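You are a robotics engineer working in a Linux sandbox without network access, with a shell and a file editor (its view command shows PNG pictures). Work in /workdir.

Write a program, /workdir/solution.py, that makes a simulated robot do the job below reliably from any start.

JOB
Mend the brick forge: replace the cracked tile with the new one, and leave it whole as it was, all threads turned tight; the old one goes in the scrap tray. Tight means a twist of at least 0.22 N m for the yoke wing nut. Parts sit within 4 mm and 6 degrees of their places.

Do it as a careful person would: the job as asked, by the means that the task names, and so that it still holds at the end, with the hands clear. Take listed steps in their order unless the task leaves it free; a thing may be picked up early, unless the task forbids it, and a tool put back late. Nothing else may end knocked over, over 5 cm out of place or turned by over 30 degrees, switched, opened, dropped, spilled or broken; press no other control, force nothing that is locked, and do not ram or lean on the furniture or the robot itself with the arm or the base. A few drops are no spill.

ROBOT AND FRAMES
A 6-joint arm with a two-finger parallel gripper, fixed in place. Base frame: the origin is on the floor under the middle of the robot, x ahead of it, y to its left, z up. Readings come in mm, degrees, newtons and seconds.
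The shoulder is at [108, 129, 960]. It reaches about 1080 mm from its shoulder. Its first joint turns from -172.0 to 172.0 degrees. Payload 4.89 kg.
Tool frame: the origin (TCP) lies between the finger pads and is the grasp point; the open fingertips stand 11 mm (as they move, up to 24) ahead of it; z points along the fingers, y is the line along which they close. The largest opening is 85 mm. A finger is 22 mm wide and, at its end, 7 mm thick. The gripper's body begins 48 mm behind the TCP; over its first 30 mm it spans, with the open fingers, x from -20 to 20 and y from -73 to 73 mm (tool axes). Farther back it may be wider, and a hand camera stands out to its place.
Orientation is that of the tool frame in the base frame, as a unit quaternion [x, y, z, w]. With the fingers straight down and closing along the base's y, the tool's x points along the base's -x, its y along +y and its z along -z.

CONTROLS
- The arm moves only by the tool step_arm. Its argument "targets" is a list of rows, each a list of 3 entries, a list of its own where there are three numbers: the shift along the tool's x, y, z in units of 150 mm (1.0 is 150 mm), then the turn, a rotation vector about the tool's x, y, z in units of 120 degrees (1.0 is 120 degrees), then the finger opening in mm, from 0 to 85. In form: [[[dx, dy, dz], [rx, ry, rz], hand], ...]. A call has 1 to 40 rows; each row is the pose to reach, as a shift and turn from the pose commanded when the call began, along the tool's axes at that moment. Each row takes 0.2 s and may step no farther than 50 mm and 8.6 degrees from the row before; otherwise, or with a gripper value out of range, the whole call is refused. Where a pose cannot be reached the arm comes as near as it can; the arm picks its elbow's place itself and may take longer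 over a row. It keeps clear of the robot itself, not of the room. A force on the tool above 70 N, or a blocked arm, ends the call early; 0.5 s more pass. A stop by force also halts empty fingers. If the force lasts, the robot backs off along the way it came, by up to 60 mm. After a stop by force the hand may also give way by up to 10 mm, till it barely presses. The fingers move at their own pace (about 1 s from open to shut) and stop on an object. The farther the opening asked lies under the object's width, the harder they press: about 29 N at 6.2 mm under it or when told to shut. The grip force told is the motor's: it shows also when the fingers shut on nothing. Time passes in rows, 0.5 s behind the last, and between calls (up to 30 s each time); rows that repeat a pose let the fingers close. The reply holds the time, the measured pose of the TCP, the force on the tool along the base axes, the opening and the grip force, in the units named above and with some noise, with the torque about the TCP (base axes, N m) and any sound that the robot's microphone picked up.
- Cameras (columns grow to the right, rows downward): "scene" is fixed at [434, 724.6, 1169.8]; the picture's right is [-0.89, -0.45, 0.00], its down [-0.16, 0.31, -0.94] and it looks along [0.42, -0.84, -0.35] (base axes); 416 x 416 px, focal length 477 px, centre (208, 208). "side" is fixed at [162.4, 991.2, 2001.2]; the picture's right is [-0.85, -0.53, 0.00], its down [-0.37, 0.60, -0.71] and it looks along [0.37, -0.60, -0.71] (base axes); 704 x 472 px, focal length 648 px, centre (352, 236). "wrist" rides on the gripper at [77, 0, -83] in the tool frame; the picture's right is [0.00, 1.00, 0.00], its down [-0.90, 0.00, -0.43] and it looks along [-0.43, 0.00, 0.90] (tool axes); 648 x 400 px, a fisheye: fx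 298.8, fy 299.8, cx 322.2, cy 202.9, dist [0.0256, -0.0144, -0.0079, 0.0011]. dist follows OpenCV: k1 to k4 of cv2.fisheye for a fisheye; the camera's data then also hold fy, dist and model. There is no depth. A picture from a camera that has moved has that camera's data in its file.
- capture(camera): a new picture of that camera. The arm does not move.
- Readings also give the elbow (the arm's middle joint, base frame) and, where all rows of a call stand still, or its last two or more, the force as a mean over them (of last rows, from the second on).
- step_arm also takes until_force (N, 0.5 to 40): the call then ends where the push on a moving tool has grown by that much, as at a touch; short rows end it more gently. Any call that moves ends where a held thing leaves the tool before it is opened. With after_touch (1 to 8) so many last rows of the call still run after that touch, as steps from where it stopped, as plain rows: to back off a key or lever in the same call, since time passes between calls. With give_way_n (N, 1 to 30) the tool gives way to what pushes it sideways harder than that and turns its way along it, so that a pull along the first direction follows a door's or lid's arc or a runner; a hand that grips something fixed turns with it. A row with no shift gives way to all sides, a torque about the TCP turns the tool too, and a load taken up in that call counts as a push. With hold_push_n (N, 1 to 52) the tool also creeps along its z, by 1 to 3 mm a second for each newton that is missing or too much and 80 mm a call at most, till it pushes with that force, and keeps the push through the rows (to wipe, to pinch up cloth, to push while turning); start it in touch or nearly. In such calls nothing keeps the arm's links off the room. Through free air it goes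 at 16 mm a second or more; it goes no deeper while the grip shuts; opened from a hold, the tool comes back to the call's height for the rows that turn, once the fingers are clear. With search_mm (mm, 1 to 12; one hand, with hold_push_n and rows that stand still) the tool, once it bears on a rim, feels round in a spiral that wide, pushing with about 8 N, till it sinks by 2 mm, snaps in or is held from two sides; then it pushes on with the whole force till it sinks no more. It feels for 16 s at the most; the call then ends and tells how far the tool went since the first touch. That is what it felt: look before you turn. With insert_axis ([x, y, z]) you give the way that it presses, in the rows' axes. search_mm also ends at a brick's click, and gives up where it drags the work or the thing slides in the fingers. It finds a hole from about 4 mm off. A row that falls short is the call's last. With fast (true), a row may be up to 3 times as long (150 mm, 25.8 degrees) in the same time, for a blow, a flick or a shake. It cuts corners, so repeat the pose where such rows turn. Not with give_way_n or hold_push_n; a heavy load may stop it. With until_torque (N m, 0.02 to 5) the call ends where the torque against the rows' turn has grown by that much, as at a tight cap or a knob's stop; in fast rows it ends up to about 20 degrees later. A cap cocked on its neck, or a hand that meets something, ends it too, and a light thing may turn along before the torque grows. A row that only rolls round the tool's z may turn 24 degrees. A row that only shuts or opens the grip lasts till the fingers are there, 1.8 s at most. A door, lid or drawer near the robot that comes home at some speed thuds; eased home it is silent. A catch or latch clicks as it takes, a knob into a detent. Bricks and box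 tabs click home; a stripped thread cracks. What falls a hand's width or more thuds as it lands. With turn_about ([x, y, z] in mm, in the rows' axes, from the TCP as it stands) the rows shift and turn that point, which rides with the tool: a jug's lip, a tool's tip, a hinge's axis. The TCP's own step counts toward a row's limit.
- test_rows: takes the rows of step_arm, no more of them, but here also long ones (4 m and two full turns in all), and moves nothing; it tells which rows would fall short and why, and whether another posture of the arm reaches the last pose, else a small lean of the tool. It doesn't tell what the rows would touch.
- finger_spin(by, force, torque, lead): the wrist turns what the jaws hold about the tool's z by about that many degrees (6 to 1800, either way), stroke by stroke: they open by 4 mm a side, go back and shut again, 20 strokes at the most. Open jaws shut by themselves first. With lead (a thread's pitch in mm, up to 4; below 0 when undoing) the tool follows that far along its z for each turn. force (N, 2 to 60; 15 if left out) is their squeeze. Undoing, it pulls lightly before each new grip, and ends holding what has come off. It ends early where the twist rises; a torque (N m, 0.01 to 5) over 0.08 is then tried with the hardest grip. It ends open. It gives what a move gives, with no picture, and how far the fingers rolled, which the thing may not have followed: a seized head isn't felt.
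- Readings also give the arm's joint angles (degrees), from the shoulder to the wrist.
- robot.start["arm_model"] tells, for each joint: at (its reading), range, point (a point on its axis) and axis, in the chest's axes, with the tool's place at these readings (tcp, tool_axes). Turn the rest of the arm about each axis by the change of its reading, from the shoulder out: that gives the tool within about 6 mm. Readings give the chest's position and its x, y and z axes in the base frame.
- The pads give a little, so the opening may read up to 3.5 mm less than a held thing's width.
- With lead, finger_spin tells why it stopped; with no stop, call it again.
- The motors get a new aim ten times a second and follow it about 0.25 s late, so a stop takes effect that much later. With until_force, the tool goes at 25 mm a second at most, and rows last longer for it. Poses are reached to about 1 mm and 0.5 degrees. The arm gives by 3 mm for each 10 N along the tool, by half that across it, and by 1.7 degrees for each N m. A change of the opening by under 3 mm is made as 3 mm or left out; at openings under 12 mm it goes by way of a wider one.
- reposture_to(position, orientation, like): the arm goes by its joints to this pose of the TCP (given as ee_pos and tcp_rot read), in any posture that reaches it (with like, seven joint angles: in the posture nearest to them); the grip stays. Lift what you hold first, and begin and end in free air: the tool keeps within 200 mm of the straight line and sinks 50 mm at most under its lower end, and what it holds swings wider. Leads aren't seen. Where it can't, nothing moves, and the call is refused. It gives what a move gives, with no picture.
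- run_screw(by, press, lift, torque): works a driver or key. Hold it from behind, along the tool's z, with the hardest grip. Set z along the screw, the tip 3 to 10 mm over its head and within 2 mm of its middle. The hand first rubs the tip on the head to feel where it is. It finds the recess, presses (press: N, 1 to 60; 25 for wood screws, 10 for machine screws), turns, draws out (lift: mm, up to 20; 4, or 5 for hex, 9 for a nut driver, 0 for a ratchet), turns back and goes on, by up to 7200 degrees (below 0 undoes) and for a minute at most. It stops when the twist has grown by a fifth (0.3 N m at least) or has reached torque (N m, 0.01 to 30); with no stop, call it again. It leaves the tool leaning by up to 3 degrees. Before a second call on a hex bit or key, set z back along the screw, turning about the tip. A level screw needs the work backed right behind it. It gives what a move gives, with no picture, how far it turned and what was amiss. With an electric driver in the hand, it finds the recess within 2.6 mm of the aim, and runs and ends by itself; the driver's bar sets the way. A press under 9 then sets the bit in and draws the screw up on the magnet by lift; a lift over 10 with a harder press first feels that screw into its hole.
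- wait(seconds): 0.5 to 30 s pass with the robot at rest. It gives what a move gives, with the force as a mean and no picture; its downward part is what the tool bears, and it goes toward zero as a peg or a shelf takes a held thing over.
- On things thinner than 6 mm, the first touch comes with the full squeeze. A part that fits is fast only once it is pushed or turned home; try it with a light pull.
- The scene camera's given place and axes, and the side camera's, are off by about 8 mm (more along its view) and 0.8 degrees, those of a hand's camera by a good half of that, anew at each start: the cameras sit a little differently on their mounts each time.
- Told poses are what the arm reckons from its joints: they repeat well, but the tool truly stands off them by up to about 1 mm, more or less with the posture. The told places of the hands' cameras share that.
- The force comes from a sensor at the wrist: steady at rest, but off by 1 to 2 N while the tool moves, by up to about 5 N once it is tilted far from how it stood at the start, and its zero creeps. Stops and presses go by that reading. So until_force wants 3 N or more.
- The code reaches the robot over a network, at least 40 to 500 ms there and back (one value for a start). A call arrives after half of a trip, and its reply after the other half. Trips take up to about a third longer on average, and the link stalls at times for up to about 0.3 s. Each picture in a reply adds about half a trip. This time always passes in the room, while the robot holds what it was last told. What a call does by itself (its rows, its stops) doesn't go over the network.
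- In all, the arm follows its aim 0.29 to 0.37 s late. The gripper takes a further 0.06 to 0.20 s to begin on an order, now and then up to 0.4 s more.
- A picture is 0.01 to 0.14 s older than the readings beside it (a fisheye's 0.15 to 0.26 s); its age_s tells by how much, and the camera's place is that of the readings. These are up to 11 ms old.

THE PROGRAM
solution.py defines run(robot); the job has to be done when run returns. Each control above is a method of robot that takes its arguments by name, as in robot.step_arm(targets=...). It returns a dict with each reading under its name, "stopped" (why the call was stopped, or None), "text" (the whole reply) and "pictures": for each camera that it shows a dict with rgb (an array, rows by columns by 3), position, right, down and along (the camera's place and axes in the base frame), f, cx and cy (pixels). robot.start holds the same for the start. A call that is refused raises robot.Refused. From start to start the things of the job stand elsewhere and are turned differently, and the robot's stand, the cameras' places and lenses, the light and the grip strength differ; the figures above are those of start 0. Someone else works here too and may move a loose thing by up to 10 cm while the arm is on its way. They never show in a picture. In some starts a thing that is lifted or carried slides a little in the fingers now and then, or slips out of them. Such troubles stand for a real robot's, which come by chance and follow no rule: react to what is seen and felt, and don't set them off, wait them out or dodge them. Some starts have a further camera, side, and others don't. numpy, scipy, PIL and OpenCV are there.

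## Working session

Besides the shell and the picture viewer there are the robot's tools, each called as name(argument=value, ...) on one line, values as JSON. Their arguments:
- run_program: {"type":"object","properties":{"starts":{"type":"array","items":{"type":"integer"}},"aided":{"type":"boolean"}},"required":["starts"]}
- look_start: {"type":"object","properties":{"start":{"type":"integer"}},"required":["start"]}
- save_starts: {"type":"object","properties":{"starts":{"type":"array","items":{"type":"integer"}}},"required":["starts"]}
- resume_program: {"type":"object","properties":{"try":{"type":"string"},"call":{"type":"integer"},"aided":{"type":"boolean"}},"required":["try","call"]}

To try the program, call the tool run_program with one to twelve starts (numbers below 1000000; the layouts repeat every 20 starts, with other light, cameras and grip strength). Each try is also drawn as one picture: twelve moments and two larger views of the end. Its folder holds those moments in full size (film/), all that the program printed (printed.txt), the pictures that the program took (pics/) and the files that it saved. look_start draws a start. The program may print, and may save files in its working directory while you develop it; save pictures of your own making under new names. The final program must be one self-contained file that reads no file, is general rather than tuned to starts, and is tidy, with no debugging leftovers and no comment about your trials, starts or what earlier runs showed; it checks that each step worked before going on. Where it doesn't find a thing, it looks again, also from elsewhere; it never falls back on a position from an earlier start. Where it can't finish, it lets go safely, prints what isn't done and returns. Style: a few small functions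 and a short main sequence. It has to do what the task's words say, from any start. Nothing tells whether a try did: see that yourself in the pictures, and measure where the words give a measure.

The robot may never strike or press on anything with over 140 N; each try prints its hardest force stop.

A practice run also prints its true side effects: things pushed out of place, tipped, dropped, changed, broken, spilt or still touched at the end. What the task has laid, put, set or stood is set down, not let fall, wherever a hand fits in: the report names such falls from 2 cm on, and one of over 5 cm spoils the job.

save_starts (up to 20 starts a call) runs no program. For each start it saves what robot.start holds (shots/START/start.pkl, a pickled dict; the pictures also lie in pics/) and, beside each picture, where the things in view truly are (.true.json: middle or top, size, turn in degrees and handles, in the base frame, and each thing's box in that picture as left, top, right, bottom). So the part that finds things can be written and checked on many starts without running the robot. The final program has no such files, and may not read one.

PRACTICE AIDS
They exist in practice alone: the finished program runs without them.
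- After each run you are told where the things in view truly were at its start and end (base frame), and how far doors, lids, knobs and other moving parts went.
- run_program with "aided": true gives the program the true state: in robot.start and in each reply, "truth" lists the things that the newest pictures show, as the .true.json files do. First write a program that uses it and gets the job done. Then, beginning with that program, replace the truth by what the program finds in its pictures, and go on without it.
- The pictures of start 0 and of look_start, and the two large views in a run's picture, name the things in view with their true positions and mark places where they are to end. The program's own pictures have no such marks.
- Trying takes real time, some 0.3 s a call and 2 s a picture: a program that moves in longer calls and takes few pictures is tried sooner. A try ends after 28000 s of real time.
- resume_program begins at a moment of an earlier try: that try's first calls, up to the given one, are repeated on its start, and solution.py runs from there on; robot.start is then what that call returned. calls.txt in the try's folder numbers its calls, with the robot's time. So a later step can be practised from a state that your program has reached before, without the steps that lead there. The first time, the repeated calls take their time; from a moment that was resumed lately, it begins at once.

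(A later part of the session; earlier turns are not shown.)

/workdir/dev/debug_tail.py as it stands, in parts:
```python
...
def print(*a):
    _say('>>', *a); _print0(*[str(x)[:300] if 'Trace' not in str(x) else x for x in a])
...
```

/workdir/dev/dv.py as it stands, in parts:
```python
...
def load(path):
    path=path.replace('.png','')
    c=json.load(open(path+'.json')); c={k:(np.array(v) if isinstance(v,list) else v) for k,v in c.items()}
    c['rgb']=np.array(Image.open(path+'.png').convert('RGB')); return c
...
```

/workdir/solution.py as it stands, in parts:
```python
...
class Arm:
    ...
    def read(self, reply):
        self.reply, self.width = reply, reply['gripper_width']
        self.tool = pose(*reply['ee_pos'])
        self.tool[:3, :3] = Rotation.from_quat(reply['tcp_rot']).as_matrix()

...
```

```bash
cd /workdir; md5sum solution.py runs/035_start136/solution.py runs/036_start159/solution.py; python3 - <<'E'
import cv2,glob,json,numpy as np
# for each run: the last wrist picture taken over the open forge's back (the look that checks the back brick)
forge={150:(869,-66,-5),151:(854,-22,-16),152:(799,148,20),153:(844,38,4),154:(759,79,13),155:(760,86,0),156:(813,10,-7),157:(640,-8,4),158:(869,42,3),159:(879,-51,29),148:(790,-42,-6),149:(817,133,0)}
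ims=[]
for s in sorted(forge):
    x,y,a=forge[s]; a=np.radians(a); b=np.array([x+60*np.cos(a),y+60*np.sin(a)])
    pick=None
    for f in sorted(glob.glob(f'runs/036_start{s}/pics/*wrist.png')):
        j=json.load(open(f[:-4]+'.json')); j=j.get('camera',j) if isinstance(j.get('camera'),dict) else j
        p=np.array(j['position']); r=np.array(j['right'])
        d=np.linalg.norm(p[:2]-b)
        if 40<d<66 and 1025<p[2]<1050 and abs(r[:2]@[np.cos(a),np.sin(a)])>.95: pick=f
    im=cv2.imread(pick)[20:330,140:510] if pick else np.zeros((310,370,3),np.uint8)
    im=im.copy(); cv2.putText(im,f'{s} {pick and pick.split("/")[-1][:3]}',(5,22),0,.7,(0,255,255),2); ims.append(im)
cv2.imwrite('/tmp/a.png',np.vstack([np.hstack(ims[k:k+4]) for k in (0,4,8)]))
E
```

```text
2f30dcfe6fddc6bcb36ddfed18f4b32b  solution.py
2f30dcfe6fddc6bcb36ddfed18f4b32b  runs/035_start136/solution.py
2f30dcfe6fddc6bcb36ddfed18f4b32b  runs/036_start159/solution.py
```

View /tmp/a.png

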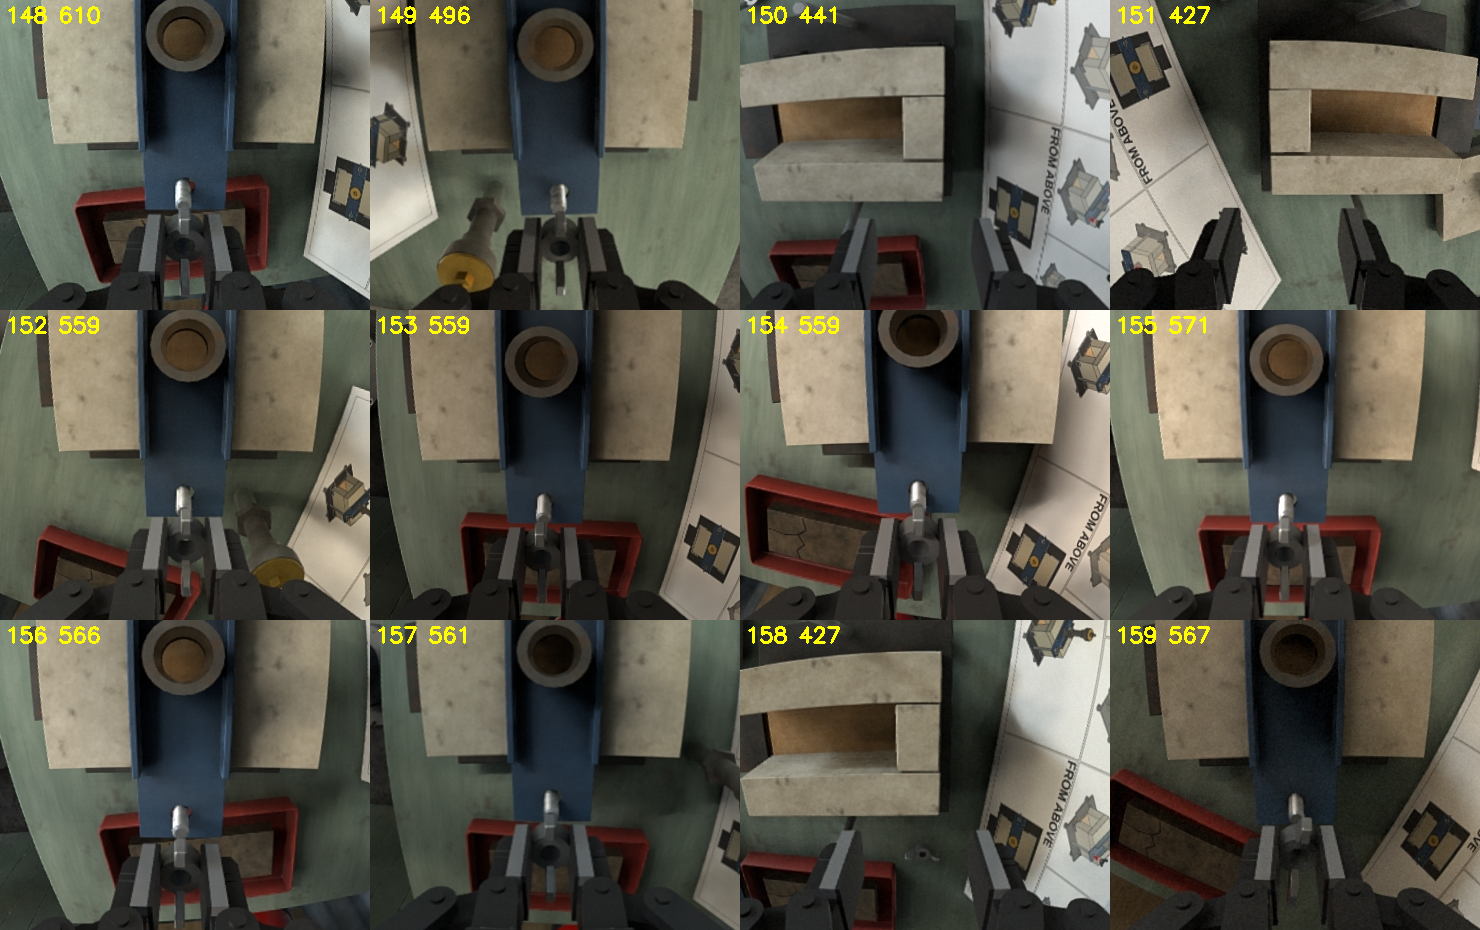

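View /workdir/runs/036_start159/film.png

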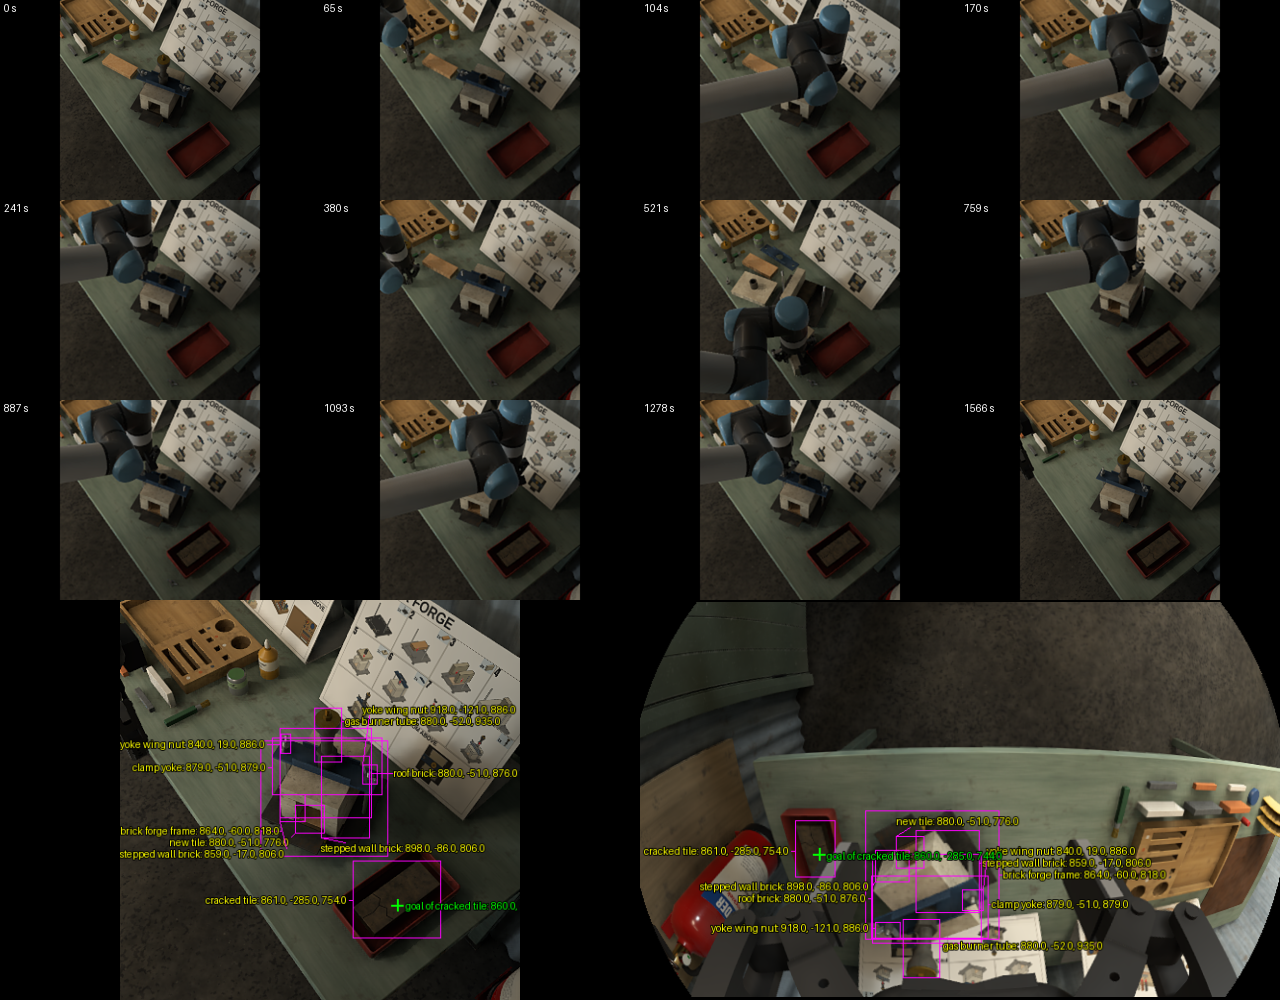

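```bash
cd /workdir; python3 - <<'E'
import cv2,glob,json,numpy as np
lay={16:(813,10,-7),17:(640,-8,4),18:(869,42,3),19:(879,-51,29),0:(823,46,23),1:(876,47,0),2:(744,-19,-32),3:(810,-15,14),4:(815,31,0),5:(786,151,21),6:(793,109,3),7:(738,-2,-11),8:(790,-42,-6),9:(817,133,0),10:(869,-66,-5),11:(854,-22,-16),12:(799,148,20),13:(844,38,4),14:(759,79,13),15:(760,86,0)}
ims=[]
for s in range(136,160):
    x,y,a=lay[s%20]; a=np.radians(a); u=np.array([np.cos(a),np.sin(a)]); v=np.array([-u[1],u[0]]); b=np.array([x,y])+60.5*u
    pick=None
    for f in sorted(glob.glob(f'runs/03[56]_start{s}/pics/*wrist.png')):
        j=json.load(open(f[:-4]+'.json')); j=j.get('camera',j) if isinstance(j.get('camera'),dict) else j
        p=np.array(j['position'])
        if abs((p[:2]-b)@u)<12 and abs(abs((p[:2]-b)@v)-52)<12 and 1030<p[2]<1046: pick=f
    im=cv2.imread(pick)[20:240,190:450] if pick else np.zeros((220,260,3),np.uint8)
    im=im.copy(); cv2.putText(im,f'{s} {pick and pick.split("/")[-1][:3]}',(5,18),0,.6,(0,255,255),2); ims.append(im)
cv2.imwrite('/tmp/a.png',np.vstack([np.hstack(ims[k:k+6]) for k in (0,6,12,18)]))
E
python3 -m pyflakes solution.py; grep -n "^import\|^from" solution.py; grep -c "#" solution.py
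```

```text
2:from contextlib import suppress
3:from functools import cache
4:from itertools import product
6:import cv2
7:import numpy as np
8:from scipy.spatial import ConvexHull
9:from scipy.spatial.transform import Rotation
32
python3.13: No module named pyflakes
```

View /tmp/a.png

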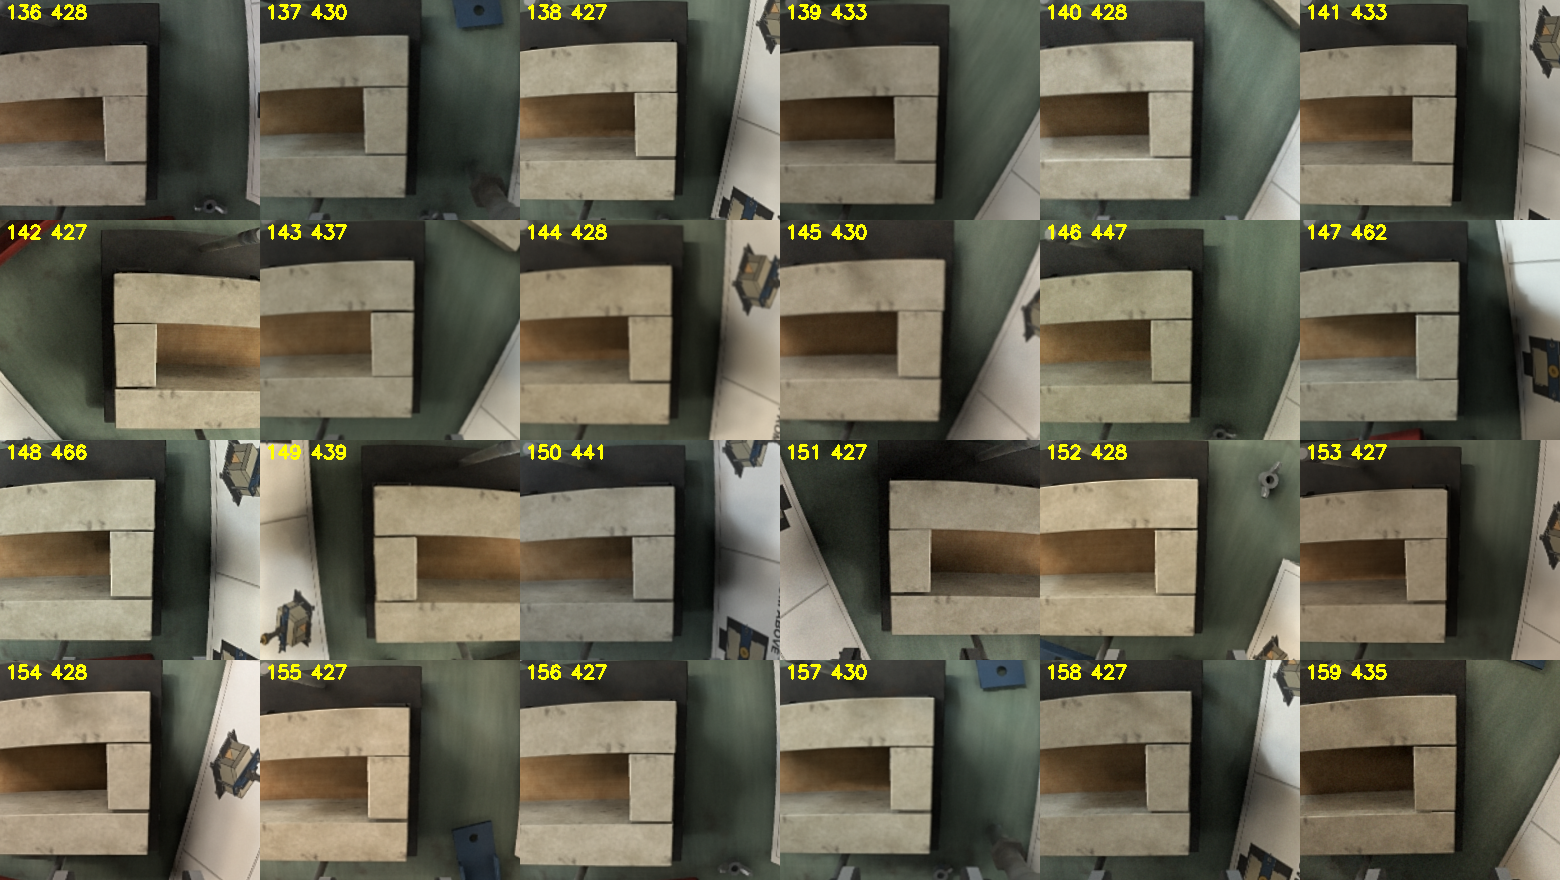

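```bash
cd /workdir; python3 - <<'E'
import ast,collections
src=open('solution.py').read(); t=ast.parse(src)
loads=collections.Counter(n.id for n in ast.walk(t) if isinstance(n,ast.Name) and isinstance(n.ctx,ast.Load))
attrs=collections.Counter(n.attr for n in ast.walk(t) if isinstance(n,ast.Attribute) and isinstance(n.ctx,ast.Load))
for n in t.body:
    names=[n.name] if isinstance(n,(ast.FunctionDef,ast.ClassDef)) else [x.id for tg in getattr(n,'targets',[]) for x in ast.walk(tg) if isinstance(x,ast.Name)]
    for k in names:
        if not loads[k] and k!='run': print('unused',k)
    if isinstance(n,ast.ClassDef):
        for m in n.body:
            if isinstance(m,ast.FunctionDef) and not attrs[m.name] and m.name[0]!='_': print('unused method',m.name)
print('longest function', max((n.end_lineno-n.lineno+1,n.name) for n in ast.walk(t) if isinstance(n,ast.FunctionDef)))
E
grep -n -E "print\(|open\(|np\.load|imread|truth" solution.py; md5sum solution.py; cat runs/03[56]_start*/printed.txt | grep -v -E "mended|hold" | sort | uniq -c; grep -h hold runs/03[56]_start*/printed.txt | grep -o -E "0\.[0-9]+" | sort | sed -n '1p;$p'
```

```text
longest function (26, 'spot')
717:            print(f'Looking again: {setback}.')
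1219:    print(f'The wing nuts hold {held[left]:.2f} and {held[right]:.2f} N m.')
1243:            print(f'Trying again: {setback}.')
1270:        print('The forge is mended.')
1272:        print(f'Stopped: {trouble}. Not done:', ', '.join(f'{step.__name__} the {part.name}' for step, part in steps))
2f30dcfe6fddc6bcb36ddfed18f4b32b  solution.py
      1 Trying again: the back brick is not in the fingers.
      1 Trying again: the burner had fallen or was moved.
      2 Trying again: the burner is not in the fingers.
      2 Trying again: the left wing nut is not in the fingers.
      1 Trying again: the right wing nut is not in the fingers.
      1 Trying again: the roof has moved.
      1 Trying again: the roof is not in the fingers.
      1 Trying again: the yoke has moved.
0.31
0.54
```

```bash
cd /workdir; python3 - <<'E'
import cv2,glob,numpy as np
fs=sorted(glob.glob('runs/036_start159/pics/*wrist.png'))
fs=[f for f in fs if int(f.split('/')[-1][:3])>675]
print(len(fs))
ims=[]
for i in np.linspace(0,len(fs)-1,12).round().astype(int):
    im=cv2.resize(cv2.imread(fs[i]),None,fx=.58,fy=.58); im=np.uint8(255*(im/255.)**.7); cv2.putText(im,fs[i].split('/')[-1][:3],(5,20),0,.6,(0,255,255),2); ims.append(im)
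cv2.imwrite('/tmp/a.png',np.vstack([np.hstack(ims[k:k+4]) for k in (0,4,8)]))
E
```

```text
36
```

View /tmp/a.png

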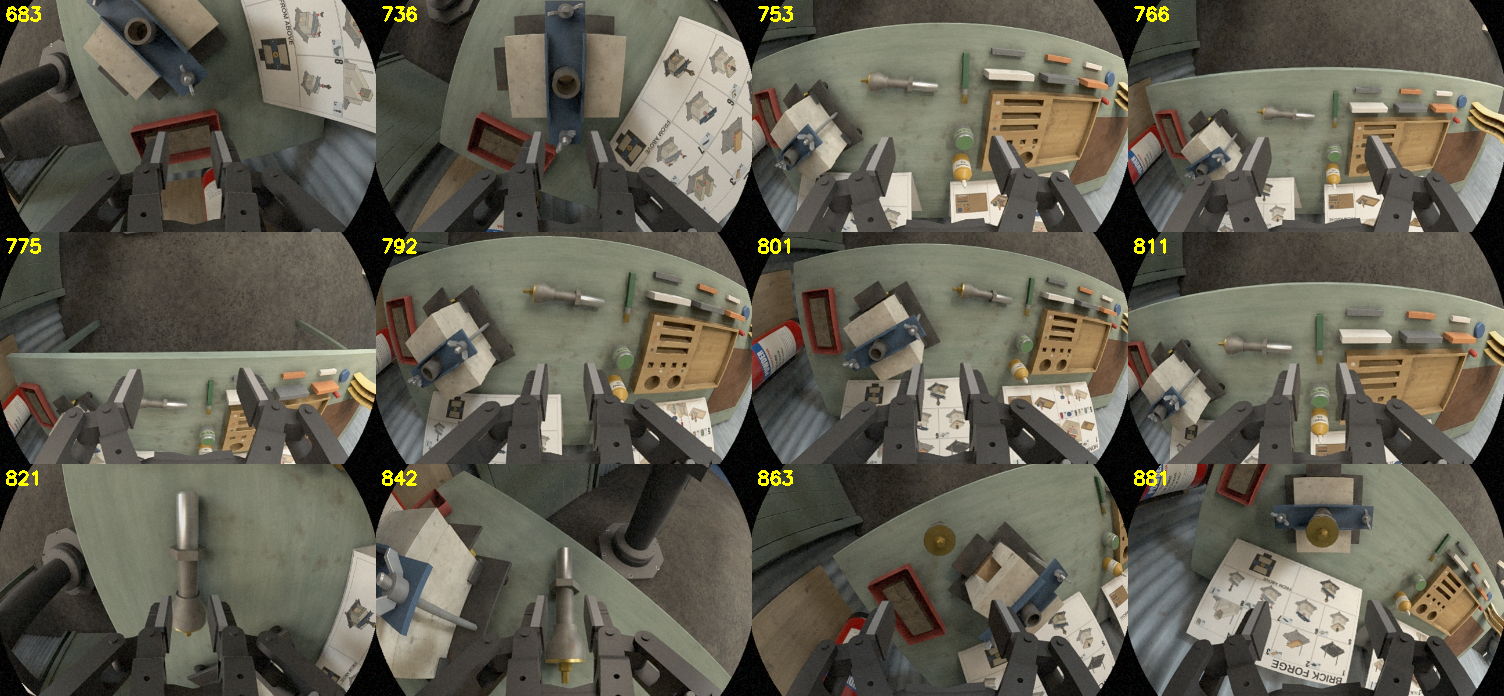

